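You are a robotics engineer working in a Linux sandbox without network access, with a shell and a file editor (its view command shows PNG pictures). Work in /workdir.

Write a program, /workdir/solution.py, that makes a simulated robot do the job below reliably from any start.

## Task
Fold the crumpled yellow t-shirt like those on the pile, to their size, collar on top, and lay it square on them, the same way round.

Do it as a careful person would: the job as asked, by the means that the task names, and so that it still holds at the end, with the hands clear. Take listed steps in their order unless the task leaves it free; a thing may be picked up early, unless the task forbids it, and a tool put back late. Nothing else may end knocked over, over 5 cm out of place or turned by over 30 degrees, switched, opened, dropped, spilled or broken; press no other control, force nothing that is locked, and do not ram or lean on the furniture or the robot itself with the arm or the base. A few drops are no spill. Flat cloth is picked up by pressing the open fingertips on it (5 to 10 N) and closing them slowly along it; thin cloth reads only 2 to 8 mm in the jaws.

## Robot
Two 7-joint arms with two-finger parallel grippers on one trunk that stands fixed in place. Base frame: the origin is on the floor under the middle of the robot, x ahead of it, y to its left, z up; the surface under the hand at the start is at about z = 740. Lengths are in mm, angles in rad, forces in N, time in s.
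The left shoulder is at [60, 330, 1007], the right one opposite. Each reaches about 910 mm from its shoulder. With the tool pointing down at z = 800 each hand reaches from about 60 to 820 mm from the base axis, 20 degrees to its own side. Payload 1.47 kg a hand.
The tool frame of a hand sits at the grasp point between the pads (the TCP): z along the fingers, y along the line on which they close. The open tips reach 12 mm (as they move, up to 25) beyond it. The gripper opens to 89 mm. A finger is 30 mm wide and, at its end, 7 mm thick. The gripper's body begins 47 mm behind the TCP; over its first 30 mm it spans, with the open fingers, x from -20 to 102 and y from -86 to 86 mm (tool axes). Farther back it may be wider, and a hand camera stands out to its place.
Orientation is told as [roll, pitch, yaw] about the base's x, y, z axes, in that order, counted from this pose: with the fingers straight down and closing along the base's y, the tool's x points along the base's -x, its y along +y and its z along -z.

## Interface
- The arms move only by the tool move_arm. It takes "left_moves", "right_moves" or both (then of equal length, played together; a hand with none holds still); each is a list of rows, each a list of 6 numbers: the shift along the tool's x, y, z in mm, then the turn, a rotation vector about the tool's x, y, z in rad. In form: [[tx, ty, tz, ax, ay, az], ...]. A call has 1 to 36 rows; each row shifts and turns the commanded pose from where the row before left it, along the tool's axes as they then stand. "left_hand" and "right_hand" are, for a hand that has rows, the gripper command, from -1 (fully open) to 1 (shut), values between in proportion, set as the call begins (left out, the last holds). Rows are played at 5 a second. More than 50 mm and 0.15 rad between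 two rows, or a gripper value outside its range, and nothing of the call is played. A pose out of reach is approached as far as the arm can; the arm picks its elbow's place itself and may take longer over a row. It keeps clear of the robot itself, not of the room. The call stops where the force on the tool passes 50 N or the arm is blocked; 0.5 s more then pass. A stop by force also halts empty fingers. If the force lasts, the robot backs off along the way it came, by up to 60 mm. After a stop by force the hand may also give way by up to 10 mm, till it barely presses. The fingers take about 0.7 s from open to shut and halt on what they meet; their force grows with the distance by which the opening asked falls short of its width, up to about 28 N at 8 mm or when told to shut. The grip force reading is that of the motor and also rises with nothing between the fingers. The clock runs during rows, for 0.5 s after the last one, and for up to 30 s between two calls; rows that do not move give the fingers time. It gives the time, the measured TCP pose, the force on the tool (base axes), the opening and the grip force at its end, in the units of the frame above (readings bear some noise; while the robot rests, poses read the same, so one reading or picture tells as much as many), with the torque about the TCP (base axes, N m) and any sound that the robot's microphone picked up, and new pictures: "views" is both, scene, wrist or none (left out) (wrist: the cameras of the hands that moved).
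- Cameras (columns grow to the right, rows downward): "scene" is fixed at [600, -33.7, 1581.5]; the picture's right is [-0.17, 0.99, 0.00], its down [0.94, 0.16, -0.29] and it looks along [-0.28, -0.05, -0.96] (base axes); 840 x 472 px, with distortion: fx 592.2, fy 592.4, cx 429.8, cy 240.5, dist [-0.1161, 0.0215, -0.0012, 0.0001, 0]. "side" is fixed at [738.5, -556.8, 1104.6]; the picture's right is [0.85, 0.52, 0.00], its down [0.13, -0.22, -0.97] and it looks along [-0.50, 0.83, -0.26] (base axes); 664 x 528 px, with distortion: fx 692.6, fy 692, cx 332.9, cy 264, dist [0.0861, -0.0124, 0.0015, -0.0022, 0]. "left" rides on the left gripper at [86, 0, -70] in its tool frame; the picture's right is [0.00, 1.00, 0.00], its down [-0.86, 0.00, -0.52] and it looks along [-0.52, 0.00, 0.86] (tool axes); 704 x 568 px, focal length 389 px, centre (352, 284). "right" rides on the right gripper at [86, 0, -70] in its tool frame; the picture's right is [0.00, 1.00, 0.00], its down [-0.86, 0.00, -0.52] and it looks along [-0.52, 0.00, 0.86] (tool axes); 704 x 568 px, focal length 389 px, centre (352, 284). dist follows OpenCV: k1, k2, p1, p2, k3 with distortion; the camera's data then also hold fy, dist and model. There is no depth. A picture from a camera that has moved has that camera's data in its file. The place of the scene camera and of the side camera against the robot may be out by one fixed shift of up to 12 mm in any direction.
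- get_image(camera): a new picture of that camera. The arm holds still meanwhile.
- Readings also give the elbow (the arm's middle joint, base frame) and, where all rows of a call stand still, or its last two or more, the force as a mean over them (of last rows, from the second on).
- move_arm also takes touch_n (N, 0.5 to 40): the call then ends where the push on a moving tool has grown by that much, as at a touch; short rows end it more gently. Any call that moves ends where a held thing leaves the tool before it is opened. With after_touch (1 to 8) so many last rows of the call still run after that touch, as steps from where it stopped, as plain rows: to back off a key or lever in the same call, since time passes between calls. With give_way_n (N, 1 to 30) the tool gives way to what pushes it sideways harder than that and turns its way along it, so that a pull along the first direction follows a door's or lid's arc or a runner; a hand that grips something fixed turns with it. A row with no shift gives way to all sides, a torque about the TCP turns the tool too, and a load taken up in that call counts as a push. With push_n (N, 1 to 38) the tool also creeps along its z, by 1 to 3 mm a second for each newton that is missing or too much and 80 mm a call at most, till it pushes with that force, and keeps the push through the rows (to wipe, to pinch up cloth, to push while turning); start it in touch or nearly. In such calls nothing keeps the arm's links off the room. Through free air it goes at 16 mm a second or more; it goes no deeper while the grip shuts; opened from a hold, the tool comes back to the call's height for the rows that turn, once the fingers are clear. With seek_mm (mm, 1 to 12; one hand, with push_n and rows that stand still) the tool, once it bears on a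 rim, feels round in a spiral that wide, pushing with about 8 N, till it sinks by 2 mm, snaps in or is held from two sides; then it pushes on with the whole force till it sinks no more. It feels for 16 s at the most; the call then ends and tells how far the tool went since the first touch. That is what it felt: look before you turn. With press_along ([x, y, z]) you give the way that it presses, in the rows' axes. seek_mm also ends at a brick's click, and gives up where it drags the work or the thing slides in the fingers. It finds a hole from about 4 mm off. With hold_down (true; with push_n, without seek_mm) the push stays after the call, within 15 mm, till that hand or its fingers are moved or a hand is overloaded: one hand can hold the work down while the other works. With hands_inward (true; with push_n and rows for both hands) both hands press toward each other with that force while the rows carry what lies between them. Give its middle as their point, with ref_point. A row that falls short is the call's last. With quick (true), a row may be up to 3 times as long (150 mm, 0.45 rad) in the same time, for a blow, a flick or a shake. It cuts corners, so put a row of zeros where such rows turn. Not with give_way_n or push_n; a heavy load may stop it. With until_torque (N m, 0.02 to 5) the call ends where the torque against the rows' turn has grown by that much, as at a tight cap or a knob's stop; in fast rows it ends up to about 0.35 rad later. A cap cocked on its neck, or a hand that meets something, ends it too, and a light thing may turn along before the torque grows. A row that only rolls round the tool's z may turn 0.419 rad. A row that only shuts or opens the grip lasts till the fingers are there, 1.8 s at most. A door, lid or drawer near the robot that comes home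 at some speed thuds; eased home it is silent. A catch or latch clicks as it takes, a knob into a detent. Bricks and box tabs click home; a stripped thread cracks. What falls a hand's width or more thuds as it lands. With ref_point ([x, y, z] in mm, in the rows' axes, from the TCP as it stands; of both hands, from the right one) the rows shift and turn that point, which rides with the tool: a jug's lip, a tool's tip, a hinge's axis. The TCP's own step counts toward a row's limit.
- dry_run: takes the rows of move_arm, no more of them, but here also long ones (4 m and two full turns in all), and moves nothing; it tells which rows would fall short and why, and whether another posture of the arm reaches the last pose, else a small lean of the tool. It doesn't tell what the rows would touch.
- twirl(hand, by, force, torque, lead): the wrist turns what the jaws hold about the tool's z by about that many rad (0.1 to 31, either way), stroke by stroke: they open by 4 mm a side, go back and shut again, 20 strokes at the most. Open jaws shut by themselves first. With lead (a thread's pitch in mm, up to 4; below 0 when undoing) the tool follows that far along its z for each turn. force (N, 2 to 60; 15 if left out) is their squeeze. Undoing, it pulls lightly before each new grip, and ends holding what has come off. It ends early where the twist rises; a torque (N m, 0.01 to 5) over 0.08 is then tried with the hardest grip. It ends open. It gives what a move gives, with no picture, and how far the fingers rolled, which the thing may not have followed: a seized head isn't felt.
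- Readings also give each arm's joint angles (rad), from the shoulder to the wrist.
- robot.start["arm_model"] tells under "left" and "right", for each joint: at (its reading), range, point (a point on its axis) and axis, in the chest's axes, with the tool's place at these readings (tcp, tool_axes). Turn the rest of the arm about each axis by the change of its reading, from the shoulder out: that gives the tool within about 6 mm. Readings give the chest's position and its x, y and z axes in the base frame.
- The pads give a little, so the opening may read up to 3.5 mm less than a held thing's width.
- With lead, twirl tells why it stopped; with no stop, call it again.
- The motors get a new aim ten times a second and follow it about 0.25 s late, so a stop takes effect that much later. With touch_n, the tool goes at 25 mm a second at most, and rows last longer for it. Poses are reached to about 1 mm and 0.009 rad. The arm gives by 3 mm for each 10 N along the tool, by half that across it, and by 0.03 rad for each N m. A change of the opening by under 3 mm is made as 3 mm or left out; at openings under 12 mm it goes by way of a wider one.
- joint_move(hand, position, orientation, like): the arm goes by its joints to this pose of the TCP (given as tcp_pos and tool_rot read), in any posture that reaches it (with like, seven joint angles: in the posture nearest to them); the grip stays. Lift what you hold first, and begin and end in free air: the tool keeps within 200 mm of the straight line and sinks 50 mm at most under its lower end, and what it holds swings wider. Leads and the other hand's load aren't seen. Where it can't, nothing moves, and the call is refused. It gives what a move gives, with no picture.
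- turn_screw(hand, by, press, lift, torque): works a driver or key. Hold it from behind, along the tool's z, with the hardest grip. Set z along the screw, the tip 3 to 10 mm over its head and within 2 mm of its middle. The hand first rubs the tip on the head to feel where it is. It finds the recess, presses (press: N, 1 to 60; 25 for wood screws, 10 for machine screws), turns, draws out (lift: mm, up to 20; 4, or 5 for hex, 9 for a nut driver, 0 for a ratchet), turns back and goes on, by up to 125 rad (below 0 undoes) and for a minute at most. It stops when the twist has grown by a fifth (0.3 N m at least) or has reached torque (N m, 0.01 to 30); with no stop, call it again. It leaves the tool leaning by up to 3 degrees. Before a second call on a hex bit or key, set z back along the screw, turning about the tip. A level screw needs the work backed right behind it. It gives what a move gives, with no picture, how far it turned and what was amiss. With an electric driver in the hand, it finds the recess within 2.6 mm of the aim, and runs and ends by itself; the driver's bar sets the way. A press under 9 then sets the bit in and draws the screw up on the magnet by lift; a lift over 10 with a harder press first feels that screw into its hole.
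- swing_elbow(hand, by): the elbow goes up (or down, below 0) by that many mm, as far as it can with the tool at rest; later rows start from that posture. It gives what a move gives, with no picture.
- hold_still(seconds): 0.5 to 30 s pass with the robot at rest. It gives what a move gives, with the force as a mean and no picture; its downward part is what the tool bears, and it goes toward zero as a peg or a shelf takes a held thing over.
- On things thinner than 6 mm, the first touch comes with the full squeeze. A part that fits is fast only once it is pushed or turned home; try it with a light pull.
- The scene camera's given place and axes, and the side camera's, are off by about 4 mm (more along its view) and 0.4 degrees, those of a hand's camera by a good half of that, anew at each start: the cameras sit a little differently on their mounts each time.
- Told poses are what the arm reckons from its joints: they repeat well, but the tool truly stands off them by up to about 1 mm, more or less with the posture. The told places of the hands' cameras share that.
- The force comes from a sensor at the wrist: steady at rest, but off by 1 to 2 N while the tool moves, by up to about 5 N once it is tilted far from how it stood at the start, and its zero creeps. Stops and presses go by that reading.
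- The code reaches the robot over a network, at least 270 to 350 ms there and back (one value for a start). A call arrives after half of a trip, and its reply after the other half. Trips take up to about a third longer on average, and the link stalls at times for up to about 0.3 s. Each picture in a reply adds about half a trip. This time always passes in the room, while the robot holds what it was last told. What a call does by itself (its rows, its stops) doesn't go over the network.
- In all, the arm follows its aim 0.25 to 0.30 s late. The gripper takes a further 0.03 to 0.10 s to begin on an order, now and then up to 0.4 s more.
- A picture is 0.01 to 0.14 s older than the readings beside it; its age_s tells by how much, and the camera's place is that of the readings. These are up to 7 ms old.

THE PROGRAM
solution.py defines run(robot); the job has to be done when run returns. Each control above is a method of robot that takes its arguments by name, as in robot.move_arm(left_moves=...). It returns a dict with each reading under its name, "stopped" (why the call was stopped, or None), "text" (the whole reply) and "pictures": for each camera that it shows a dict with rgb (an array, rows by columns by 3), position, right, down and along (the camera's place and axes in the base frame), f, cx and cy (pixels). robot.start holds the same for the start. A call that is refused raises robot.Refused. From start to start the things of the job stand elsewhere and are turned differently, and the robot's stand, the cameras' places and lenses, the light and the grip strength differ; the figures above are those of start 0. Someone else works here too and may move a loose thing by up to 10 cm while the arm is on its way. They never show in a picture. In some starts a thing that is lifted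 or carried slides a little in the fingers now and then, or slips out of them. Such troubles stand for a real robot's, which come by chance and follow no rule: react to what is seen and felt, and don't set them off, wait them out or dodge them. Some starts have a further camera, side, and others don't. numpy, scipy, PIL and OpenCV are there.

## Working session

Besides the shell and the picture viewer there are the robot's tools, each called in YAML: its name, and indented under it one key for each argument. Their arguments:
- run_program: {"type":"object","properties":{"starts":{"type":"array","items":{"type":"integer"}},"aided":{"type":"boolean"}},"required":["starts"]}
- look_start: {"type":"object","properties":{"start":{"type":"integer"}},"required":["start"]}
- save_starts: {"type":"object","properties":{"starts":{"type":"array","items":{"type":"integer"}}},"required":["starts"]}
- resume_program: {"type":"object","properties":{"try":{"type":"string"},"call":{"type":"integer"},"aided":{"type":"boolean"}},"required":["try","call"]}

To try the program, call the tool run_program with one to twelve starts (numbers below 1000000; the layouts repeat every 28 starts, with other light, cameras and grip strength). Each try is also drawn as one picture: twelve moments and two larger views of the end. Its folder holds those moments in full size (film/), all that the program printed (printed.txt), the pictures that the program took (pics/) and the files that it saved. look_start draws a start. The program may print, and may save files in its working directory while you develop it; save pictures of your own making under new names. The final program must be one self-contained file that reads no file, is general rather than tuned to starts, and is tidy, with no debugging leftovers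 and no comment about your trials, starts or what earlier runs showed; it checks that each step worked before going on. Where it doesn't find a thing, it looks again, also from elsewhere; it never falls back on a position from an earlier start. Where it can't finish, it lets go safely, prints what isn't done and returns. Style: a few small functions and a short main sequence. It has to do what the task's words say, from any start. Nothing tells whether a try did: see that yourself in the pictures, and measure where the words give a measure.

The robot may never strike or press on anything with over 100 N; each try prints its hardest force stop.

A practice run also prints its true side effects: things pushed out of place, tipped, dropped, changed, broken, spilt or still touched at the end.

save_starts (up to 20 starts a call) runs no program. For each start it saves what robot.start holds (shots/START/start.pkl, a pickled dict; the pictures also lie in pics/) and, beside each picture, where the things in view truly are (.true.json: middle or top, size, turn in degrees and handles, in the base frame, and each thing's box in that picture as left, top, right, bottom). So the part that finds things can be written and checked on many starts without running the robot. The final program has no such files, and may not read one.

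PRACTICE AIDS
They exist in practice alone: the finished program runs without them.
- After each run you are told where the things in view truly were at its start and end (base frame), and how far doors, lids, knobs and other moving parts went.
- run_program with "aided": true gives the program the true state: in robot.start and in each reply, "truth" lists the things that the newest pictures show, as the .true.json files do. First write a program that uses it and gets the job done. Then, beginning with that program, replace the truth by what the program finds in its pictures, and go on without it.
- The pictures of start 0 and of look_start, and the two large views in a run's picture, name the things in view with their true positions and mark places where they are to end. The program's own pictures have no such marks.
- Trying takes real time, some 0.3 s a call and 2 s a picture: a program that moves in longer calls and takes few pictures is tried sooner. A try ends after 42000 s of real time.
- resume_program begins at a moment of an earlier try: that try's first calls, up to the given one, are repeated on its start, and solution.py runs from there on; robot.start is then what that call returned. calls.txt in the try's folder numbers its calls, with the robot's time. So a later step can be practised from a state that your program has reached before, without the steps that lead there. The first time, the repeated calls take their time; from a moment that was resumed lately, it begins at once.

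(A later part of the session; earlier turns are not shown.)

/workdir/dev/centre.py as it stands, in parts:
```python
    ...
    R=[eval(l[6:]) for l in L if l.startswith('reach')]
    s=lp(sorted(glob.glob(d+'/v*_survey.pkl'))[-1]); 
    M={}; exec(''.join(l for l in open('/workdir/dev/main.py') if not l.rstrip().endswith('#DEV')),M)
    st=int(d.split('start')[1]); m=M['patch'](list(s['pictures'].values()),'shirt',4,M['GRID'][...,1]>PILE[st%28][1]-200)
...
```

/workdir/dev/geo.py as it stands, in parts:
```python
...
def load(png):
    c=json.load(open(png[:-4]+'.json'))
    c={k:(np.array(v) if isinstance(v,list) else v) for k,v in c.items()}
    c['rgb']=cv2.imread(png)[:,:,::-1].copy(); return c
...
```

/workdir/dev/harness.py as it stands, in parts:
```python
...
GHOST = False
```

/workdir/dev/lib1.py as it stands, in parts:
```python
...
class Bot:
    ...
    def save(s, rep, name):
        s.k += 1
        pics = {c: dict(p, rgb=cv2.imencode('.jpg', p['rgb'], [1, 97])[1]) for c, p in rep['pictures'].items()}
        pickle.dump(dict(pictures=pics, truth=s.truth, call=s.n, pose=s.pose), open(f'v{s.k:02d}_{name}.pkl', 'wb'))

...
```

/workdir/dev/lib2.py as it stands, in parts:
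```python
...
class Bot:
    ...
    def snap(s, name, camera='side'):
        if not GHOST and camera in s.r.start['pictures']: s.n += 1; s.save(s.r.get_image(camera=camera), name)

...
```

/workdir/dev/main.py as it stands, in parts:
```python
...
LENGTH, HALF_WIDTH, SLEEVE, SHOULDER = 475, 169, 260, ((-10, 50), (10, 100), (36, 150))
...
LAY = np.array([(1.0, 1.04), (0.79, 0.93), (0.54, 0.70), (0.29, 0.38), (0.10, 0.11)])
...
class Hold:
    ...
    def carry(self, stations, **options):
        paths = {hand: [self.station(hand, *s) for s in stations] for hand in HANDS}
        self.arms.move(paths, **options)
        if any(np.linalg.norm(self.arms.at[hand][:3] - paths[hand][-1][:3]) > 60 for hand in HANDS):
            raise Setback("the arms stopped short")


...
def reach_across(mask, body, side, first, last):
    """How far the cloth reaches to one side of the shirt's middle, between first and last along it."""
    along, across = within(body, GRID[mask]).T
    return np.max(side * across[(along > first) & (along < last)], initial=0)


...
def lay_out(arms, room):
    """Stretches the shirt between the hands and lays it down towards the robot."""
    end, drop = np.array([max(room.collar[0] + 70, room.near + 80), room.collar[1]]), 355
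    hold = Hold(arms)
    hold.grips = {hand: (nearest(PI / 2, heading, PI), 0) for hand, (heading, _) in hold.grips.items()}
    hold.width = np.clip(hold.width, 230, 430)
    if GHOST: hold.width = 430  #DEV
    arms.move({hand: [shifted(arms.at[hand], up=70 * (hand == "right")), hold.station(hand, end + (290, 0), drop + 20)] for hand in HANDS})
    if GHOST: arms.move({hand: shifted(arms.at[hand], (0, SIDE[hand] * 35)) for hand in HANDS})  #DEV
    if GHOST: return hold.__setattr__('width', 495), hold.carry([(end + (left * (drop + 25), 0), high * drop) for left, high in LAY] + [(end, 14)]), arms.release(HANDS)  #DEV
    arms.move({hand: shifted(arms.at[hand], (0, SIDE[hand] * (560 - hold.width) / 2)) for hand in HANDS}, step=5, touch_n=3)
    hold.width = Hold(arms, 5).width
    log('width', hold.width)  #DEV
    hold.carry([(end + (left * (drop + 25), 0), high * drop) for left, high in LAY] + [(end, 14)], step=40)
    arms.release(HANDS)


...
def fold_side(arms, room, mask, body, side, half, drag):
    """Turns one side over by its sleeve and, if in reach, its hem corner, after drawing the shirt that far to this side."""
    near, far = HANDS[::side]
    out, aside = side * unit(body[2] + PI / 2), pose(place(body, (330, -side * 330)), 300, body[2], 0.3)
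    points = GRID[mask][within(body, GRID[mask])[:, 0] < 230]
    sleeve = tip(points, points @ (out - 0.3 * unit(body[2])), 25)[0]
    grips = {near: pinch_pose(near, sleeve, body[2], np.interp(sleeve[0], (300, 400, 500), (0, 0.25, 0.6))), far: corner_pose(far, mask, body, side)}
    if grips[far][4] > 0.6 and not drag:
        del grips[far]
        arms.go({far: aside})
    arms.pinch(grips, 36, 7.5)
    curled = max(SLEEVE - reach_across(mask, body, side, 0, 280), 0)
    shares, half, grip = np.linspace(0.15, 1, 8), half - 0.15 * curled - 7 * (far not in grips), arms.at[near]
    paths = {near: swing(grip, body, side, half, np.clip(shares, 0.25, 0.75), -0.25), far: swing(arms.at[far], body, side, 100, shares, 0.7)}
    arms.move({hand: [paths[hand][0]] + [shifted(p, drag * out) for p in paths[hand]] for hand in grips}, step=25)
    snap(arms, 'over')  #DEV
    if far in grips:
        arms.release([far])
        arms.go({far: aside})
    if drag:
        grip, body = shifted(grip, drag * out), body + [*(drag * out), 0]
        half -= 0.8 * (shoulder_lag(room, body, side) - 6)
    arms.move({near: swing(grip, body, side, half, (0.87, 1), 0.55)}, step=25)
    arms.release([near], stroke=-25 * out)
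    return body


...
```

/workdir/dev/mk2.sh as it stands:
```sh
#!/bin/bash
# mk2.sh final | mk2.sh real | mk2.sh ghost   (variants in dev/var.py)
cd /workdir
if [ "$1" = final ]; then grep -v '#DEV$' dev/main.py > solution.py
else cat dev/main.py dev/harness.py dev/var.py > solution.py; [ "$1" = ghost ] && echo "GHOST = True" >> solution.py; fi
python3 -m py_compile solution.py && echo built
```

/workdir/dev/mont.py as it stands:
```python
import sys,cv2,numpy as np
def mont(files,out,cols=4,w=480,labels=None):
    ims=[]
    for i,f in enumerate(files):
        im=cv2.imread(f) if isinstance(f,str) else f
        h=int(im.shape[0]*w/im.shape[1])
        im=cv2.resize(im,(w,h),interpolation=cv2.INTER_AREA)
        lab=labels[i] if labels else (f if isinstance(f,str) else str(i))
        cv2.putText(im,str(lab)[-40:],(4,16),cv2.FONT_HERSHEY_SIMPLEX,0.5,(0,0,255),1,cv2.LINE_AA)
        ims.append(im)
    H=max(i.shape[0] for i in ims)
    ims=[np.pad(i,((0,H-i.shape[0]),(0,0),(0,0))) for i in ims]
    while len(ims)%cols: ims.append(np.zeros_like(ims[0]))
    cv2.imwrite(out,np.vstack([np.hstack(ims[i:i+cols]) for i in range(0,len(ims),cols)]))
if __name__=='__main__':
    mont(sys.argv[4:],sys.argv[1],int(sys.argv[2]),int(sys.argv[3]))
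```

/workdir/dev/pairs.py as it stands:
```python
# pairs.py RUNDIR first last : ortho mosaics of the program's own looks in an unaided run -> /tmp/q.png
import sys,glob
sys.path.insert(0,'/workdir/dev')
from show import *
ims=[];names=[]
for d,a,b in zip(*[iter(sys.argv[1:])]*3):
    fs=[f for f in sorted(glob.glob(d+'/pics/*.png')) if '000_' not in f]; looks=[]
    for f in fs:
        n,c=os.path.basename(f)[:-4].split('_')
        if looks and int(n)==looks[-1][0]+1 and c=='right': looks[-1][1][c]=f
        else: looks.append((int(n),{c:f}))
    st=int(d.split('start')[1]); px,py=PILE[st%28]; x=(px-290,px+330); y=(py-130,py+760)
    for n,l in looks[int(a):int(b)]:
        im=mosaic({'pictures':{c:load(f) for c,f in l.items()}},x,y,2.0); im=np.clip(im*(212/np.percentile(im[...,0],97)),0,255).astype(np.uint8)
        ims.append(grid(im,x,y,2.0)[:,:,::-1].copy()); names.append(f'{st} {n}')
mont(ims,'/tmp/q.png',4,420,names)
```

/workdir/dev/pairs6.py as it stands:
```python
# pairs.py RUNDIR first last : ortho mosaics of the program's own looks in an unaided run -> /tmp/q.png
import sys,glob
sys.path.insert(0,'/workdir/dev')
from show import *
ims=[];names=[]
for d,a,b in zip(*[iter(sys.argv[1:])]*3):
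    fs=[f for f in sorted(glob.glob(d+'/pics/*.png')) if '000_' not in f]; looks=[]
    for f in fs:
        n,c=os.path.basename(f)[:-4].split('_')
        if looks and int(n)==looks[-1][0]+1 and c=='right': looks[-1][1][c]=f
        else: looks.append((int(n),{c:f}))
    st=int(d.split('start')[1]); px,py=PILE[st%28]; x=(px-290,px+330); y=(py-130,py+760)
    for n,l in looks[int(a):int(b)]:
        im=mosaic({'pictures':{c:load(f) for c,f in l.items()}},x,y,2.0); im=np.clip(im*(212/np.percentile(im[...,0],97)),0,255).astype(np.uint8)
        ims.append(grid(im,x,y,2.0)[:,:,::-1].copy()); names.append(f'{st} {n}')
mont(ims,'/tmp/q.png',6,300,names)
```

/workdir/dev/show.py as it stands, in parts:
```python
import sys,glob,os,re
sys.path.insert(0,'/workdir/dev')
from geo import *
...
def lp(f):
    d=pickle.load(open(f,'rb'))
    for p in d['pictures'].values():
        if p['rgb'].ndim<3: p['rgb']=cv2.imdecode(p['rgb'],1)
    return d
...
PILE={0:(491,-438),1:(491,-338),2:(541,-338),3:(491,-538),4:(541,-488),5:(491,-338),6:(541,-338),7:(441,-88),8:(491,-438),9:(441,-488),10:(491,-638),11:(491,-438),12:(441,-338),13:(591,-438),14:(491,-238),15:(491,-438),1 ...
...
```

```bash
cd /workdir; a=""; for d in runs/038_* runs/039_* runs/040_*; do a="$a $d 3 4"; done; sed 's/4,420,names/6,300,names/' dev/pairs.py > dev/pairs6.py; python3 dev/pairs6.py $a; grep -n '#DEV$' dev/main.py
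```

```text
189:                log('      ! move refused')  #DEV
197:            note(self, reply, goals)  #DEV
198:            if GHOST: self.holding = set()  #DEV
221:            log('      ! unwind refused')  #DEV
224:        note(self, self.read, [hand], False)  #DEV
242:            if GHOST: return  #DEV
252:            log('      ! missed', list(poses))  #DEV
265:        if GHOST: return []  #DEV
267:        keep(self, pictures)  #DEV
315:    if GHOST: return ghost_mask(kind)  #DEV
331:    if GHOST: return 3000 * (height > 10)  #DEV
370:    log('body', frame, miss.mean())  #DEV
394:    log('edges', edges.T.round())  #DEV
401:    log('pile', np.array(middle), np.array(size), angle)  #DEV
411:        expect('heap')  #DEV
422:        log('room', self.near, self.left, self.collar)  #DEV
430:                log('      ! search', why)  #DEV
445:    expect('heap')  #DEV
457:    expect('tail', start + 330 * unit(drag))  #DEV
470:    log('apart', np.linalg.norm(tips[0][0] - tips[1][0]), np.ptp(points, axis=0), len(points) * 4)  #DEV
482:    if GHOST: hold.width = 430  #DEV
484:    if GHOST: arms.move({hand: shifted(arms.at[hand], (0, SIDE[hand] * 35)) for hand in HANDS})  #DEV
485:    if GHOST: return hold.__setattr__('width', 495), hold.carry([(end + (left * (drop + 25), 0), high * drop) for left, high in LAY] + [(end, 14)]), arms.release(HANDS)  #DEV
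488:    log('width', hold.width)  #DEV
497:    log('fold', fold, corners)  #DEV
504:    snap(arms, 'top')  #DEV
522:        expect('laid', np.r_[room.collar - (95, 0), 0])  #DEV
531:        expect(np.r_[room.collar, 0], [169, 169])  #DEV
535:        log('tops', [int(reach_along(mask, body, v)[0]) for v in (150, 100, 50, 0, -50, -100, -150)], int(tuck), int(sleeve), printed)  #DEV
565:    log('corner', along, p[3:], spare_reach(hand, p))  #DEV
571:    expect(body, [169, 169])  #DEV
574:    log('lag', -side * within(body, shoulders)[1])  #DEV
593:    snap(arms, 'over')  #DEV
619:            expect(body, [169 if s == -first == -side else 103 for s in (1, -1)])  #DEV
623:            log('reach', [round(reach_across(mask, body, side, u - 25, u + 25)) for u in range(50, 460, 50)])  #DEV
643:    snap(arms, 'half')  #DEV
657:    snap(arms, 'slid')  #DEV
661:    if GHOST: D['slid'] = room.slid  #DEV
685:    expect('packet', body)  #DEV
689:    log('spine', spine)  #DEV
695:    snap(arms, 'spine')  #DEV
703:    snap(arms, 'on')  #DEV
715:    expect('packet', np.r_[place(room.pile, (-120, 0)), room.pile[2]])  #DEV
719:    log('onpile', over.ravel().round(), sticking.ravel().round(), printed, bare)  #DEV
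784:            finish(arms, room)  #DEV
788:            log('      ! setback', why)  #DEV
```

View /tmp/q.png

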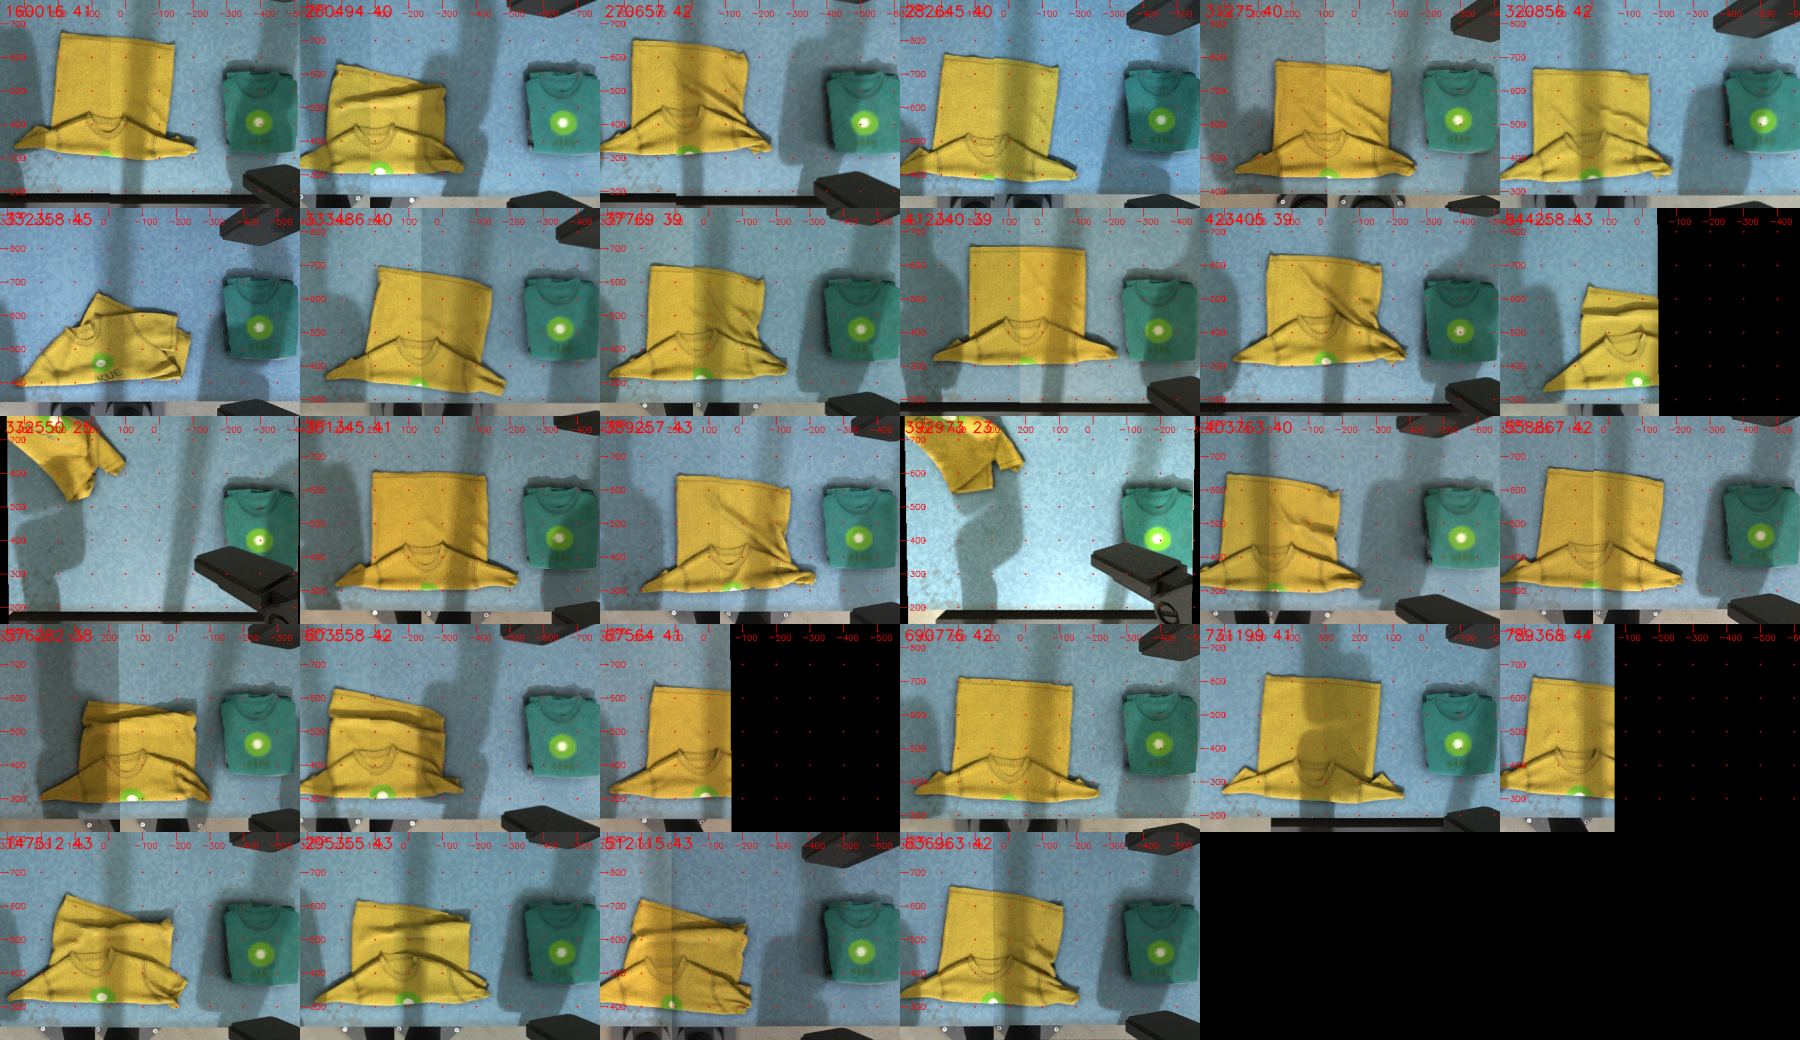

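```bash
cd /workdir; cat > dev/laylen.py <<'E'
import sys,glob,re,numpy as np
rows=[]
for d in sorted(sum([glob.glob(f'/workdir/runs/{r}_*') for r in sys.argv[1:]],[])):
    L=open(d+'/log.txt').read().split('\n')
    ks=[i for i,l in enumerate(L) if l.startswith('width')]
    if not ks: continue
    k=ks[0]; w=float(L[k].split()[1])
    def truth(l): return np.array(eval(l[l.index('[['):l.index(']]')+2])), np.array(eval(l[l.index('neck')+5:l.index('top')]))
    t,n=truth([l for l in L[:k] if 'truth' in l][-1])
    t2,n2=truth([l for l in L[k:] if 'truth' in l][0])
    hl=[l for l in L[k:] if l.startswith('[')][0]
    h=[eval(x) for x in re.findall(r'\| [lr] (\[[^]]*\])',hl)]
    b=[l for l in L[k:] if l.startswith('body')][0]
    hang=1115-t[:2,2]; laid=t2[:2,0]-h[0][0]
    rows.append((int(d.split('start')[1]),w,*hang,*laid,*(hang-laid),1115-n[2],float(b.split()[-1])*10))
rows.sort(key=lambda r:min(r[2:4]))
print('start width hangA hangB laidA laidB slackA slackB neck miss*10')
for r in rows: print(*['%5.0f'%v for v in r])
E
python3 dev/laylen.py 031 033 034 036; grep -n -B12 -A6 '^width' runs/036_start530/log.txt | head -40 | cut -c1-260
```

```text
start width hangA hangB laidA laidB slackA slackB neck miss*10
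  372   473   319   252    -9   -12   328   264   121    40
  375   497   325   286   281   208    44    78   119    63
  507   501   327   295   286   225    41    70   127    59
  459   512   329   297   292   228    37    69   110    32
  530   502   335   297   306   199    29    98   107    58
  367   514   337   309   -11   -25   348   334   103    49
  461   514   331   309   297   222    34    87   109    31
  514   498   337   309   301   235    36    74   100    30
  466   500   340   310   310   249    30    61   102    42
  382   503   339   311   308   244    31    67   101    31
  492   502   338   312   304   234    34    78    99    42
  521   520   337   312   312   256    25    56    89    38
  529   510   342   312   314   217    28    95   101    57
  494   503   338   313   315   244    23    69   102    34
  374   523   334   314   302   247    32    67    98    37
  384   514   339   314   313   254    26    60   100    47
  511   512   338   314   303   250    35    64    96    37
  527   519   333   314   300   233    33    81   104    34
  448   508   337   315   314   265    23    50    99    34
  481   520   329   315   303   257    26    58    94    49
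  381   512   338   316     1    -8   337   324   104    43
  451   512   340   316   316   239    24    77    94    53
  522   514   337   316   314   254    23    62   100    54
  524   517   341   316   315   262    26    54    98    36
  395   525   336   317    -1    -7   337   324    92    39
  370   522   337   319   -25   -32   362   351    94    47
  366   507   346   320   -12   -14   358   334    94    42
  478   510   336   320   315   273    21    47    93    41
  519   531   338   320   313   277    25    43    83    40
  452   519   336   321   303   265    33    56    89    34
  490   519   334   321   301   271    33    50    99    36
  488   520   344   323   315   277    29    46    98    34
  531   524   340   323   315   261    25    62   101    42
  423   534   346   324   324   286    22    38    79    30
  484   524   338   324   309   271    29    53    97    29
  486   527   339   324   317   275    22    49    87    36
  458   513   336   325   319   284    17    41    95    39
  485   532   334   325   312   287    22    38    97    36
  477   520   341   327   320   277    21    50    95    37
  528   536   345   327   323   294    22    33    80    30
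  454   534   337   328   318   294    19    34    92    43
  471   518   349   328   322   290    27    38    95    25
  475   524   341   328   323   289    18    39    94    35
  497   519   343   328   322   294    21    34    90    39
  498   517   346   330   324   300    22    30    79    32
  389   524   349   335   -21   -26   370   361    87    45
  455   537   348   354   328   324    20    30    73    33
30-[19] take_ends.pinch t=48.9 | r [738, 8, 753] [1.44, 0.31, 0.0] F[0.0, -0.2, 0.2] o40.5 J[0.6, 1.3, -0.7, 0.7, 1.0, 1.2, -1.4]
31-      truth [[885, 168, 742], [696, 70, 742], [733, 23, 741], [883, 183, 1126]] neck [906, 173, 837] top 1127.0 open 0.21
32-[20] take_ends.pinch t=50.6 | r [739, 10, 745] [1.44, 0.31, -0.0] F[0.0, 0.0, 0.6] o40.5 J[0.6, 1.3, -0.7, 0.7, 1.0, 1.2, -1.4]
33-      truth [[885, 168, 742], [696, 71, 742], [733, 25, 741], [884, 183, 1126]] neck [906, 173, 837] top 1127.0 open 0.21
34-[21] take_ends.pinch t=52.1 | r [739, 11, 744] [1.44, 0.31, -0.0] F[-0.4, -1.6, 6.1] o40.7 J[0.6, 1.3, -0.7, 0.7, 1.0, 1.2, -1.3]
35-      truth [[885, 168, 742], [697, 71, 742], [733, 25, 741], [883, 183, 1126]] neck [907, 173, 837] top 1127.0 open 0.2
36-[22] take_ends.pinch t=54.2 | r [738, 12, 745] [1.44, 0.32, 0.0] F[-3.0, -0.1, 6.3] o6.4 J[0.6, 1.3, -0.6, 0.7, 1.0, 1.2, -1.3]
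37-      truth [[885, 168, 742], [698, 72, 741], [739, 30, 744], [883, 183, 1126]] neck [911, 161, 838] top 1127.0 open 0.2
38-[23] open_out.lay_out t=59.1 | l [714, 160, 1115] [1.57, -0.08, -0.32] F[0.1, 0.2, -0.3] o3.9 J[0.9, 0.7, -1.2, 1.0, 0.8, 1.5, 1.5] | r [714, -70, 1115] [1.57, 0.15, -0.39] F[0.0, 0.2, -0.1] o6.4 J[0.9, 0.7, -1.0, 1.0, 0.6, 1.3, -1.5]
39-      truth [[768, 136, 742], [653, -24, 819], [707, -61, 1099], [711, 175, 1123]] neck [746, 30, 899] top 1128.0 open 0.16
40-[24] open_out.lay_out t=66.1 | l [715, 299, 1111] [1.57, -0.08, -0.32] F[0.1, -2.5, -0.4] o3.9 J[0.7, 0.6, -1.2, 1.1, 0.8, 1.4, 1.2] | r [713, -208, 1112] [1.57, 0.15, -0.39] F[0.0, 2.9, -0.1] o6.4 J[0.9, 0.5, -1.0, 1.3, 0.6, 1.2, -1.7]
41-      truth [[710, 145, 780], [701, -175, 818], [706, -198, 1102], [711, 316, 1122]] neck [723, 45, 1008] top 1129.0 open 0.11
42:width 502.3
43-[25] open_out.lay_out t=71.2 | l [424, 296, 754] [1.57, 0.0, 0.0] F[0.1, -2.5, -0.2] o3.9 J[1.6, 0.6, -1.4, 2.6, 0.9, 0.7, 1.0] | r [424, -206, 754] [1.57, 0.0, 0.0] F[0.1, 2.0, 1.2] o6.0 J[1.5, 0.2, -1.1, 2.5, 0.4, 0.5, -1.6]
44-      truth [[730, 143, 742], [623, -175, 752], [422, -203, 742], [423, 314, 768]] neck [524, 45, 746] top 778.0 open 0.59
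45-[26] open_out.lay_out.release t=73.3 | l [424, 296, 754] [1.57, 0.0, 0.0] F[0.1, 0.0, 0.1] o29.9 J[1.6, 0.6, -1.4, 2.6, 0.9, 0.7, 1.0] | r [424, -206, 754] [1.57, 0.0, 0.0] F[0.1, -0.2, 0.5] o29.9 J[1.5, 0.2, -1.1, 2.5, 0.4, 0.5, -1.6]
46-      truth [[722, 144, 742], [627, -181, 752], [426, -205, 743], [390, 272, 751]] neck [526, 30, 746] top 778.0 open 0.6
47-[27] open_out.lay_out.release t=75.2 | l [424, 296, 859] [1.57, 0.0, 0.0] F[0.0, -0.1, 0.0] o29.9 J[2.0, 0.7, -1.9, 2.5, 0.7, 1.1, 1.1] | r [424, -206, 859] [1.57, 0.0, 0.0] F[-0.2, 0.0, 0.2] o29.9 J[2.4, 0.4, -2.1, 2.5, 0.4, 0.9, -1.6]
48-      truth [[722, 144, 742], [627, -181, 752], [425, -205, 743], [390, 272, 751]] neck [526, 30, 746] top 778.0 open 0.6
--
133-[77] take_ends.pinch t=203.5 | r [715, 56, 752] [0.62, 0.25, 0.0] F[-0.1, 0.1, 0.3] o39.6 J[0.4, 1.1, 0.2, 1.0, -0.2, 0.8, -0.0]
134-      truth [[840, 146, 746], [718, 95, 741], [732, 106, 744], [853, 178, 1104]] neck [909, 204, 887] top 1123.0 open 0.17
135-[78] take_ends.pinch t=205.0 | r [717, 58, 747] [0.62, 0.26, 0.0] F[-0.2, 0.1, 0.8] o39.6 J[0.4, 1.1, 0.2, 1.0, -0.2, 0.8, -0.0]
136-      truth [[840, 146, 745], [718, 95, 741], [732, 106, 744], [853, 179, 1104]] neck [909, 204, 887] top 1123.0 open 0.17
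137-[79] take_ends.pinch t=206.5 | r [718, 60, 744] [0.62, 0.26, 0.0] F[-0.4, 0.2, 4.9] o39.6 J[0.4, 1.1, 0.2, 1.0, -0.2, 0.8, -0.0]
138-      truth [[840, 146, 745], [720, 95, 741], [733, 106, 744], [853, 178, 1104]] neck [909, 204, 887] top 1123.0 open 0.17
139-[80] take_ends.pinch t=212.3 | r [719, 60, 745] [0.62, 0.26, -0.0] F[-0.6, -0.4, 6.2] o6.9 J[0.4, 1.1, 0.2, 1.0, -0.2, 0.8, -0.0]
140-      truth [[840, 146, 745], [723, 90, 741], [733, 105, 746], [853, 178, 1104]] neck [908, 205, 887] top 1123.0 open 0.16
141-[81] open_out.lay_out t=217.5 | l [714, 160, 1115] [1.57, -0.08, -0.32] F[0.2, 0.3, -0.4] o4.4 J[-0.4, 0.7, 1.2, 1.0, -0.8, 1.5, 2.1] | r [714, -70, 1115] [1.57, 0.15, -0.39] F[0.0, 0.3, -0.3] o4.8 J[0.1, 0.5, 0.4, 1.0, -0.2, 1.2, -1.1]
142-      truth [[719, -51, 820], [715, -70, 1069], [663, -73, 964], [705, 145, 1145]] neck [703, 94, 918] top 1145.0 open 0.14
143-[82] open_out.lay_out t=224.6 | l [714, 304, 1115] [1.57, -0.09, -0.32] F[0.3, -2.1, -0.6] o4.4 J[-0.7, 0.7, 1.3, 1.1, -0.7, 1.4, 1.9] | r [714, -211, 1110] [1.58, 0.15, -0.38] F[0.2, 2.5, -0.1] o4.8 J[-0.2, 0.3, 0.4, 1.3, -0.1, 1.1, -1.4]
144-      truth [[721, 0, 883], [713, -212, 1068], [694, -113, 889], [706, 289, 1144]] neck [697, 157, 960] top 1144.0 open 0.14
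145:width 509.49
146-[83] open_out.lay_out t=229.7 | l [424, 300, 754] [1.57, 0.0, 0.0] F[0.2, -1.9, 0.1] o4.4 J[-1.4, 0.5, 1.4, 2.6, -0.9, 0.7, 2.3] | r [424, -210, 754] [1.57, 0.0, 0.0] F[0.2, 2.1, 1.0] o4.8 J[-0.1, 0.1, 0.4, 2.6, -0.1, 0.5, -1.2]
147-      truth [[624, -7, 742], [411, -194, 741], [581, -120, 744], [424, 285, 783]] neck [532, 153, 742] top 783.0 open 0.4
148-[84] open_out.lay_out.release t=231.0 | l [424, 300, 754] [1.57, 0.0, 0.0] F[0.3, 0.1, 0.0] o30.4 J[-1.4, 0.5, 1.4, 2.6, -0.9, 0.7, 2.3] | r [424, -210, 754] [1.57, 0.0, 0.0] F[0.1, 0.2, 0.3] o29.7 J[-0.1, 0.1, 0.4, 2.6, -0.1, 0.5, -1.2]
149-      truth [[625, -14, 742], [412, -191, 742], [584, -131, 744], [457, 281, 752]] neck [527, 144, 742] top 776.0 open 0.43
150-[85] open_out.lay_out.release t=232.5 | l [424, 300, 859] [1.57, 0.0, 0.0] F[0.2, 0.1, -0.1] o30.4 J[-1.8, 0.7, 1.9, 2.5, -0.7, 1.1, 2.2] | r [424, -210, 859] [1.57, 0.0, 0.0] F[-0.3, 0.1, 0.3] o29.7 J[-0.1, -0.2, 0.4, 2.5, 0.1, 0.8, -1.3]
151-      truth [[625, -14, 742], [412, -191, 742], [584, -131, 744], [457, 281, 752]] neck [527, 144, 742] top 776.0 open 0.44
--
```

```bash
cd /workdir; cat > dev/whip2.py <<'E'
import sys,glob,re
sys.path.insert(0,'/workdir/dev')
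from show import *
M={}; exec(''.join(l for l in open('/workdir/dev/main.py') if not l.rstrip().endswith('#DEV')),M)
rows=[]
for d in sorted(sum([glob.glob(f'/workdir/runs/{r}_*') for r in sys.argv[1:]],[])):
    L=open(d+'/log.txt').read().split('\n'); st=int(d.split('start')[1].split('_')[0])
    f=[l for l in L if l.startswith('fold ')]; t=[l for l in L if l.startswith('tops')]
    w=[i for i,l in enumerate(L) if l.startswith('width')]
    if not f or not t: continue
    k=L.index(t[0]); n=sum(i<k for i in w)
    b=[l for l in L[:k] if l.startswith('body')]
    body=np.array(eval(b[-1][5:b[-1].index(']')+1]))
    S=sorted(glob.glob(d+'/v*_survey.pkl'))
    if len(S)<=n: continue
    s=lp(S[n]); m=M['patch'](list(s['pictures'].values()),'shirt',4,M['GRID'][...,1]>PILE[st%28][1]-200)
    sl=[M['reach_across'](m,body,q,0,280) for q in (1,-1)]
    rows.append((st,st%28,n,float(f[0].split()[1]),float(t[0].split(']')[1].split()[0]),*sl,10*float(b[-2].split()[-1]),10*float(b[-1].split()[-1]),np.degrees(body[2]),len(t)))
rows.sort(key=lambda r:r[3])
print('start L lays fold tuck slL slR miss0 miss1 ang whips')
for r in rows: print(*['%4.0f'%v for v in r])
E
python3 dev/whip2.py 033 034 036
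```

```text
start L lays fold tuck slL slR miss0 miss1 ang whips
 455    7    1  112    9  239  251   33   36    0    1
 498   22    1  117    0  261  261   32   24    1    1
 528   24    1  120    1  266  266   30   36    1    1
 475   27    1  123    0  213  267   35   26   -0    1
 477    1    1  124   -2  224  257   37   27    1    1
 497   21    1  127    0  267  265   39   27   -0    1
 471   23    1  128   -3  222  200   25   31    1    1
 458   10    1  129   -2  269  233   39   37    2    1
 454    6    1  130   -3  256  220   43   38    0    1
 488   12    1  130    5  265  261   34   28    1    1
 485    9    1  130    1  266  260   36   37    2    1
 486   10    1  131   23  211  212   36   20    1    1
 478    2    1  132   -2  265  233   41   41    1    1
 524   20    1  132   -6  211  257   36   28    1    1
 484    8    1  133    1  275  261   29   26    1    1
 519   15    1  133    1  216  228   40   25    1    1
 531   27    1  137    0  225  262   42   38    2    1
 452    4    1  137   -3  224  202   34   33    1    1
 521   17    1  137    1  273  263   38   28    2    1
 451    3    1  137   -2  211  248   53   29    1    1
 490   14    1  139   -5  259  217   36   27    1    1
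 481    5    1  139   -3  217  254   49   31    1    1
 529   25    1  140    1  210  222   57   34    0    1
 494   18    1  142    1  221  231   34   29    1    1
 492   16    1  142   -3  198  254   42   25    0    1
 448    0    1  142    0  217  255   34   30    1    1
 511    7    1  143    0  211  261   37   36    0    1
 384   20    1  143    6  212  266   47   26   -0    1
 522   18    1  145   -1  207  275   54   31   -0    1
 466   18    1  150    2  218  256   42   31    1    1
 527   23    1  152    4  218  260   34   30    1    1
 514   10    1  158    1  217  259   30   23    0    1
 461   13    1  158    2  204  256   31   32    0    1
 530   26    1  159   56  194  274   58   76   -3    3
 459   11    1  160    8  272  238   32   26    1    1
 507    3    1  179   18  210  225   59   33    2    1
```

```bash
cd /workdir; python3 dev/centre.py 033 034 036; python3 - <<'E'
import numpy as np
R=np.load('/tmp/rows.npy'); R=R[(R[:,2]==-1)&np.isfinite(R[:,4])]
st,L,first,drag,lag,sl1,sl2,r1,r2,neck,pr,w=R.T
c1=np.maximum(260-sl1,0); c2=np.maximum(260-sl2,0)
def fit(name,y,**X):
    A=np.c_[np.ones(len(y)),np.array(list(X.values())).T]; b=np.linalg.lstsq(A,y,rcond=None)[0]; res=y-A@b
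    se=np.sqrt(np.diag(np.linalg.inv(A.T@A)))*res.std()
    print(name,'mean %.1f sd %.1f res %.1f'%(y.mean(),y.std(),res.std()),dict(zip(['1',*X],zip(b.round(2).tolist(),se.round(2).tolist()))))
fit('r1',r1,c1=c1,lag=lag-6,drag=drag-60)
fit('r1',r1,c1=c1,lag=lag-6)
fit('r2',r2,c2=c2,r1=r1-110)
fit('neck',neck,c1=c1,c2=c2,lag=lag-6)
fit('neck',neck,r1=r1-110,r2=r2-110)
fit('print',pr,c1=c1,c2=c2,lag=lag-6)
fit('width',w,c1=c1,c2=c2,lag=lag-6)
E
```

```text
start L first drag lag sl1 sl2 r1 r2 neck print width
 451    3   -1   17   24  246  212  110  107   -6   -3  216
 527   23   -1   21   25  262  217  112  114   -8   -9  216
 471   23   -1   24   21  202  220  105  110  -15  -12  206
 459   11   -1   25   43  239  271  122  100   -4   -4  222
 507    3   -1   37    7  224  211  102  111  -14  -12  204
 485    9   -1   41   21  258  268  112  105   -4   -3  218
 519   15   -1   47   25  229  216  118  102   -1    2  213
 448    0   -1   51   21  255  218  112  108   -1    1  212
 530   26   -1   51   25  252  212  116  117   -5   -1  210
 531   27   -1   51   31  257  230  116  111   -7  -12  227
 452    4   -1   53   17  201  226  110  107  -10   -6  204
 461   13   -1   53   26  256  204  116  106   -1   -4  210
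 521   17   -1   54   15  266  270  116  104    7   -2  210
 492   16   -1   58   21  254  198  116  102   -8   -0  208
 514   10    1   60   26  212  264  122   85  -16   -8  209
 484    8   -1   64   21  261  275  112  110    1   -4  210
 528   24   -1   68   10  265  267  113  103    3    4  206
 524   20   -1   69   15  258  210  114  110   -2   -1  219
 481    5   -1   71   20  253  219  112  106  -10   -7  222
 522   18    1   71   24  207  275  117  107    1   -2  216
 477    1   -1   72   18  257  224  116  106   -7   -1  216
 478    2   -1   73   21  233  266  113  100   -2    1  202
 384   20   -1   73    9  265  213  107  114  -12   -7  208
 529   25   -1   74    4  221  211  112  110  -12   -6  209
 455    7   -1   83   18  253  237  117   96    8    3  208
 475   27   -1   83   19  267  213  119  104  -12   -8  216
 490   14   -1   87   10  218  258  109  107  -22  -11  203
 498   22   -1   87   14  260  262  111  108   -0    6  211
 494   18    1   88   17  221  231  115  100   -3   -3  214
 488   12   -1   91   10  262  264  110  109   -6   -8  219
 511    7   -1   94    8  261  211  112  108    6    0  212
 497   21   -1   95   13  265  267  112  104    4   -0  202
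 486   10    1   95   18  209  213  113  101    0   -5  215
 454    6   -1  108    0  218  258   96  113  -19  -11  200
r1 mean 112.3 sd 5.1 res 3.2 {'1': (107.58, 1.56), 'c1': (-0.08, 0.03), 'lag': (0.48, 0.1), 'drag': (0.07, 0.04)}
r1 mean 112.3 sd 5.1 res 3.4 {'1': (109.54, 1.21), 'c1': (-0.1, 0.03), 'lag': (0.36, 0.07)}
r2 mean 107.0 sd 4.6 res 3.6 {'1': (106.29, 1.07), 'c2': (0.07, 0.03), 'r1': (-0.51, 0.13)}
neck mean -5.3 sd 7.3 res 5.7 {'1': (-1.91, 2.32), 'c1': (-0.23, 0.06), 'c2': (-0.06, 0.05), 'lag': (0.13, 0.12)}
neck mean -5.3 sd 7.3 res 6.0 {'1': (-7.81, 1.32), 'r1': (0.59, 0.26), 'r2': (-0.38, 0.28)}
print mean -3.9 sd 5.0 res 4.5 {'1': (-2.01, 1.83), 'c1': (-0.11, 0.05), 'c2': (-0.02, 0.04), 'lag': (0.03, 0.1)}
width mean 211.3 sd 6.6 res 4.8 {'1': (207.95, 1.96), 'c1': (-0.15, 0.05), 'c2': (0.04, 0.04), 'lag': (0.37, 0.1)}
```

```bash
cd /workdir; python3 - <<'E'
s=open('dev/main.py').read()
def rep(a,b):
    global s
    assert s.count(a)==1,(a,s.count(a)); s=s.replace(a,b)
rep('''    end, drop = np.array([max(room.collar[0] + 70, room.near + 80), room.collar[1]]), 355
''','''    end = np.array([max(room.collar[0] + 70, room.near + 80), room.collar[1]])
    descent = [(end + (ahead, 0), height) for ahead, height in ((400, 362), (310, 290), (210, 210), (108, 115), (37, 36), (0, 14))]
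''')
rep("end + (290, 0), drop + 20)","end + (290, 0), 375)")
rep("hold.carry([(end + (left * (drop + 25), 0), high * drop) for left, high in LAY] + [(end, 14)]), arms","hold.carry(descent), arms")
rep("hold.carry([(end + (left * (drop + 25), 0), high * drop) for left, high in LAY] + [(end, 14)], step=40)","hold.carry(descent, step=40)")
rep("    curled = max(SLEEVE - reach_across(mask, body, side, 0, 280), 0)\n","    curled = 0 if drag else max(SLEEVE - reach_across(mask, body, side, 0, 280), 0)\n")
open('dev/main.py','w').write(s)
E
cat > dev/var.py <<'E'
V = dict(attempts=1)
GHOSTS = {27: [10], 55: [27]}
def finish(arms, room):
    if GHOST: return
    save(arms, arms.robot.get_image(camera='right')['pictures'], 'final')
    snap(arms, 'end')
ATTEMPTS = 1
E
dev/mk2.sh real
```

```text
built
```

run_program:
  starts: [260494,844258,576282,603558,147512,295355,512115,530,507,731199,531,490]
  aided: true

```text
start 260494: the program ran to its end; ended at 124 s after 47 calls; force stops 0; side effects: none; picture: runs/041_start260494/film.png
truly, at the start (base frame, mm): yellow t-shirt middle [554.0, -242.0, 766.0], its own corners (two of the hem, then the upper outer ends) [[500.0, -268.0, 746.0], [524.0, -219.0, 742.0], [565.0, -275.0, 741.0], [545.0, -96.0, 747.0]], the middle of its top edge [592.0, -201.0, 742.0], 20% lying open; folded teal t-shirt middle [491.0, -638.0, 771.0], turned -89.0 degrees; folded grey t-shirt middle [489.0, -646.0, 750.0], turned -91.0 degrees
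truly, at the end (base frame, mm): yellow t-shirt middle [568.0, -88.0, 753.0], its own corners (two of the hem, then the upper outer ends) [[736.0, 99.0, 752.0], [487.0, -67.0, 741.0], [728.0, -263.0, 745.0], [340.0, 37.0, 741.0]], the middle of its top edge [561.0, -61.0, 776.0], 41% lying open
Not done: the shirt didn't spread out.

start 844258: the program ran to its end; ended at 350 s after 143 calls; force stops 0; side effects: none; picture: runs/041_start844258/film.png
truly, at the start (base frame, mm): yellow t-shirt middle [632.0, 141.0, 766.0], its own corners (two of the hem, then the upper outer ends) [[574.0, 125.0, 746.0], [606.0, 168.0, 742.0], [638.0, 107.0, 741.0], [648.0, 287.0, 747.0]], the middle of its top edge [676.0, 175.0, 742.0], 21% lying open; folded teal t-shirt middle [541.0, -338.0, 771.0], turned -89.0 degrees; folded grey t-shirt middle [539.0, -346.0, 750.0], turned -91.0 degrees
truly, at the end (base frame, mm): yellow t-shirt middle [531.0, -335.0, 793.0], its own corners (two of the hem, then the upper outer ends) [[635.0, -299.0, 798.0], [645.0, -382.0, 793.0], [579.0, -319.0, 793.0], [587.0, -327.0, 788.0]], the middle of its top edge [647.0, -344.0, 786.0], 27% lying open
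The shirt lies folded on the pile.

start 576282: the program ran to its end; ended at 308 s after 131 calls; force stops 0; side effects: none; picture: runs/041_start576282/film.png
truly, at the start (base frame, mm): yellow t-shirt middle [471.0, 208.0, 766.0], its own corners (two of the hem, then the upper outer ends) [[423.0, 174.0, 746.0], [438.0, 225.0, 742.0], [488.0, 178.0, 741.0], [438.0, 350.0, 747.0]], the middle of its top edge [502.0, 255.0, 742.0], 21% lying open; folded teal t-shirt middle [491.0, -238.0, 771.0], turned -89.0 degrees; folded grey t-shirt middle [489.0, -246.0, 750.0], turned -91.0 degrees
truly, at the end (base frame, mm): yellow t-shirt middle [487.0, -231.0, 794.0], its own corners (two of the hem, then the upper outer ends) [[596.0, -183.0, 786.0], [586.0, -273.0, 786.0], [529.0, -208.0, 796.0], [536.0, -243.0, 786.0]], the middle of its top edge [612.0, -230.0, 780.0], 28% lying open
The shirt lies folded on the pile.

start 603558: the program ran to its end; ended at 380 s after 163 calls; force stops 0; side effects: none; picture: runs/041_start603558/film.png
truly, at the start (base frame, mm): yellow t-shirt middle [572.0, -162.0, 766.0], its own corners (two of the hem, then the upper outer ends) [[512.0, -165.0, 746.0], [553.0, -130.0, 742.0], [569.0, -197.0, 741.0], [621.0, -24.0, 747.0]], the middle of its top edge [623.0, -140.0, 742.0], 20% lying open; folded teal t-shirt middle [491.0, -638.0, 771.0], turned -89.0 degrees; folded grey t-shirt middle [489.0, -646.0, 750.0], turned -91.0 degrees
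truly, at the end (base frame, mm): yellow t-shirt middle [503.0, -646.0, 793.0], its own corners (two of the hem, then the upper outer ends) [[613.0, -598.0, 787.0], [626.0, -693.0, 784.0], [554.0, -656.0, 787.0], [561.0, -609.0, 797.0]], the middle of its top edge [624.0, -659.0, 785.0], 28% lying open; folded teal t-shirt middle [504.0, -643.0, 771.0], turned -87.0 degrees
The shirt lies folded on the pile.

start 147512: the program ran to its end; ended at 355 s after 158 calls; force stops 0; side effects: none; picture: runs/041_start147512/film.png
truly, at the start (base frame, mm): yellow t-shirt middle [483.0, -25.0, 766.0], its own corners (two of the hem, then the upper outer ends) [[427.0, -44.0, 746.0], [456.0, 0.0, 742.0], [491.0, -59.0, 741.0], [492.0, 120.0, 747.0]], the middle of its top edge [526.0, 10.0, 742.0], 20% lying open
truly, at the end (base frame, mm): yellow t-shirt middle [492.0, -439.0, 794.0], its own corners (two of the hem, then the upper outer ends) [[568.0, -405.0, 794.0], [589.0, -475.0, 786.0], [520.0, -422.0, 786.0], [534.0, -423.0, 795.0]], the middle of its top edge [622.0, -444.0, 780.0], 28% lying open
The shirt lies folded on the pile.

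start 295355: the program ran to its end; ended at 351 s after 157 calls; force stops 0; side effects: none; picture: runs/041_start295355/film.png
truly, at the start (base frame, mm): yellow t-shirt middle [583.0, -15.0, 766.0], its own corners (two of the hem, then the upper outer ends) [[525.0, -28.0, 746.0], [559.0, 13.0, 742.0], [588.0, -49.0, 741.0], [606.0, 130.0, 747.0]], the middle of its top edge [629.0, 17.0, 742.0], 20% lying open
truly, at the end (base frame, mm): yellow t-shirt middle [498.0, -440.0, 794.0], its own corners (two of the hem, then the upper outer ends) [[587.0, -407.0, 783.0], [593.0, -480.0, 784.0], [560.0, -426.0, 792.0], [556.0, -421.0, 801.0]], the middle of its top edge [619.0, -432.0, 779.0], 27% lying open
The shirt lies folded on the pile.

start 512115: the program ran to its end; ended at 375 s after 160 calls; force stops 0; side effects: none; picture: runs/041_start512115/film.png
truly, at the start (base frame, mm): yellow t-shirt middle [598.0, -144.0, 766.0], its own corners (two of the hem, then the upper outer ends) [[540.0, -156.0, 746.0], [574.0, -115.0, 742.0], [602.0, -178.0, 741.0], [624.0, 0.0, 747.0]], the middle of its top edge [645.0, -113.0, 742.0], 20% lying open
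truly, at the end (base frame, mm): yellow t-shirt middle [600.0, -531.0, 794.0], its own corners (two of the hem, then the upper outer ends) [[702.0, -481.0, 786.0], [708.0, -603.0, 787.0], [646.0, -533.0, 786.0], [651.0, -496.0, 790.0]], the middle of its top edge [724.0, -527.0, 782.0], 28% lying open; folded teal t-shirt middle [603.0, -533.0, 771.0], turned -86.0 degrees
The shirt lies folded on the pile.

start 530: the program ran to its end; ended at 373 s after 163 calls; force stops 0; side effects: none; picture: runs/041_start530/film.png
truly, at the start (base frame, mm): yellow t-shirt middle [594.0, -13.0, 766.0], its own corners (two of the hem, then the upper outer ends) [[535.0, -14.0, 746.0], [577.0, 19.0, 742.0], [591.0, -48.0, 741.0], [647.0, 123.0, 747.0]], the middle of its top edge [646.0, 8.0, 742.0], 20% lying open
truly, at the end (base frame, mm): yellow t-shirt middle [599.0, -436.0, 794.0], its own corners (two of the hem, then the upper outer ends) [[697.0, -397.0, 795.0], [696.0, -459.0, 789.0], [655.0, -456.0, 800.0], [648.0, -347.0, 795.0]], the middle of its top edge [723.0, -435.0, 780.0], 28% lying open; folded teal t-shirt middle [600.0, -438.0, 771.0], turned -87.0 degrees
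The shirt lies folded on the pile.

start 507: the program ran to its end; ended at 361 s after 164 calls; force stops 0; side effects: none; picture: runs/041_start507/film.png
truly, at the start (base frame, mm): yellow t-shirt middle [516.0, -102.0, 766.0], its own corners (two of the hem, then the upper outer ends) [[456.0, -105.0, 746.0], [497.0, -70.0, 742.0], [513.0, -137.0, 741.0], [565.0, 35.0, 747.0]], the middle of its top edge [567.0, -80.0, 742.0], 20% lying open; folded teal t-shirt middle [491.0, -538.0, 771.0], turned -89.0 degrees
truly, at the end (base frame, mm): yellow t-shirt middle [495.0, -545.0, 793.0], its own corners (two of the hem, then the upper outer ends) [[597.0, -500.0, 788.0], [606.0, -588.0, 784.0], [537.0, -515.0, 805.0], [533.0, -544.0, 799.0]], the middle of its top edge [614.0, -535.0, 783.0], 27% lying open; folded teal t-shirt middle [500.0, -545.0, 771.0], turned -87.0 degrees
The shirt lies folded on the pile.

start 731199: the program ran to its end; ended at 338 s after 144 calls; force stops 0; side effects: none; picture: runs/041_start731199/film.png
truly, at the start (base frame, mm): yellow t-shirt middle [487.0, 427.0, 766.0], its own corners (two of the hem, then the upper outer ends) [[428.0, 420.0, 746.0], [467.0, 458.0, 742.0], [487.0, 392.0, 741.0], [527.0, 568.0, 747.0]], the middle of its top edge [537.0, 453.0, 742.0], 20% lying open; folded teal t-shirt middle [441.0, -88.0, 771.0], turned -89.0 degrees; folded grey t-shirt middle [439.0, -96.0, 750.0], turned -91.0 degrees
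truly, at the end (base frame, mm): yellow t-shirt middle [440.0, -82.0, 795.0], its own corners (two of the hem, then the upper outer ends) [[510.0, -60.0, 783.0], [518.0, -133.0, 790.0], [511.0, -108.0, 783.0], [504.0, -69.0, 796.0]], the middle of its top edge [567.0, -74.0, 772.0], 29% lying open
The shirt lies folded on the pile.

start 531: the program ran to its end; ended at 364 s after 157 calls; force stops 0; side effects: none; picture: runs/041_start531/film.png
truly, at the start (base frame, mm): yellow t-shirt middle [645.0, 217.0, 766.0], its own corners (two of the hem, then the upper outer ends) [[591.0, 192.0, 746.0], [615.0, 240.0, 742.0], [656.0, 184.0, 741.0], [638.0, 363.0, 747.0]], the middle of its top edge [684.0, 257.0, 742.0], 21% lying open
truly, at the end (base frame, mm): yellow t-shirt middle [638.0, -293.0, 793.0], its own corners (two of the hem, then the upper outer ends) [[711.0, -184.0, 786.0], [725.0, -357.0, 785.0], [698.0, -330.0, 789.0], [656.0, -288.0, 787.0]], the middle of its top edge [773.0, -292.0, 767.0], 31% lying open
The shirt lies folded on the pile.

start 490: the program ran to its end; ended at 315 s after 136 calls; force stops 0; side effects: none; picture: runs/041_start490/film.png
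truly, at the start (base frame, mm): yellow t-shirt middle [471.0, 208.0, 766.0], its own corners (two of the hem, then the upper outer ends) [[423.0, 174.0, 746.0], [438.0, 225.0, 742.0], [488.0, 178.0, 741.0], [438.0, 350.0, 747.0]], the middle of its top edge [502.0, 255.0, 742.0], 21% lying open; folded teal t-shirt middle [491.0, -238.0, 771.0], turned -89.0 degrees; folded grey t-shirt middle [489.0, -246.0, 750.0], turned -91.0 degrees
truly, at the end (base frame, mm): yellow t-shirt middle [486.0, -233.0, 794.0], its own corners (two of the hem, then the upper outer ends) [[586.0, -218.0, 789.0], [580.0, -313.0, 786.0], [523.0, -272.0, 793.0], [545.0, -159.0, 801.0]], the middle of its top edge [610.0, -237.0, 782.0], 26% lying open
The shirt lies folded on the pile.
```

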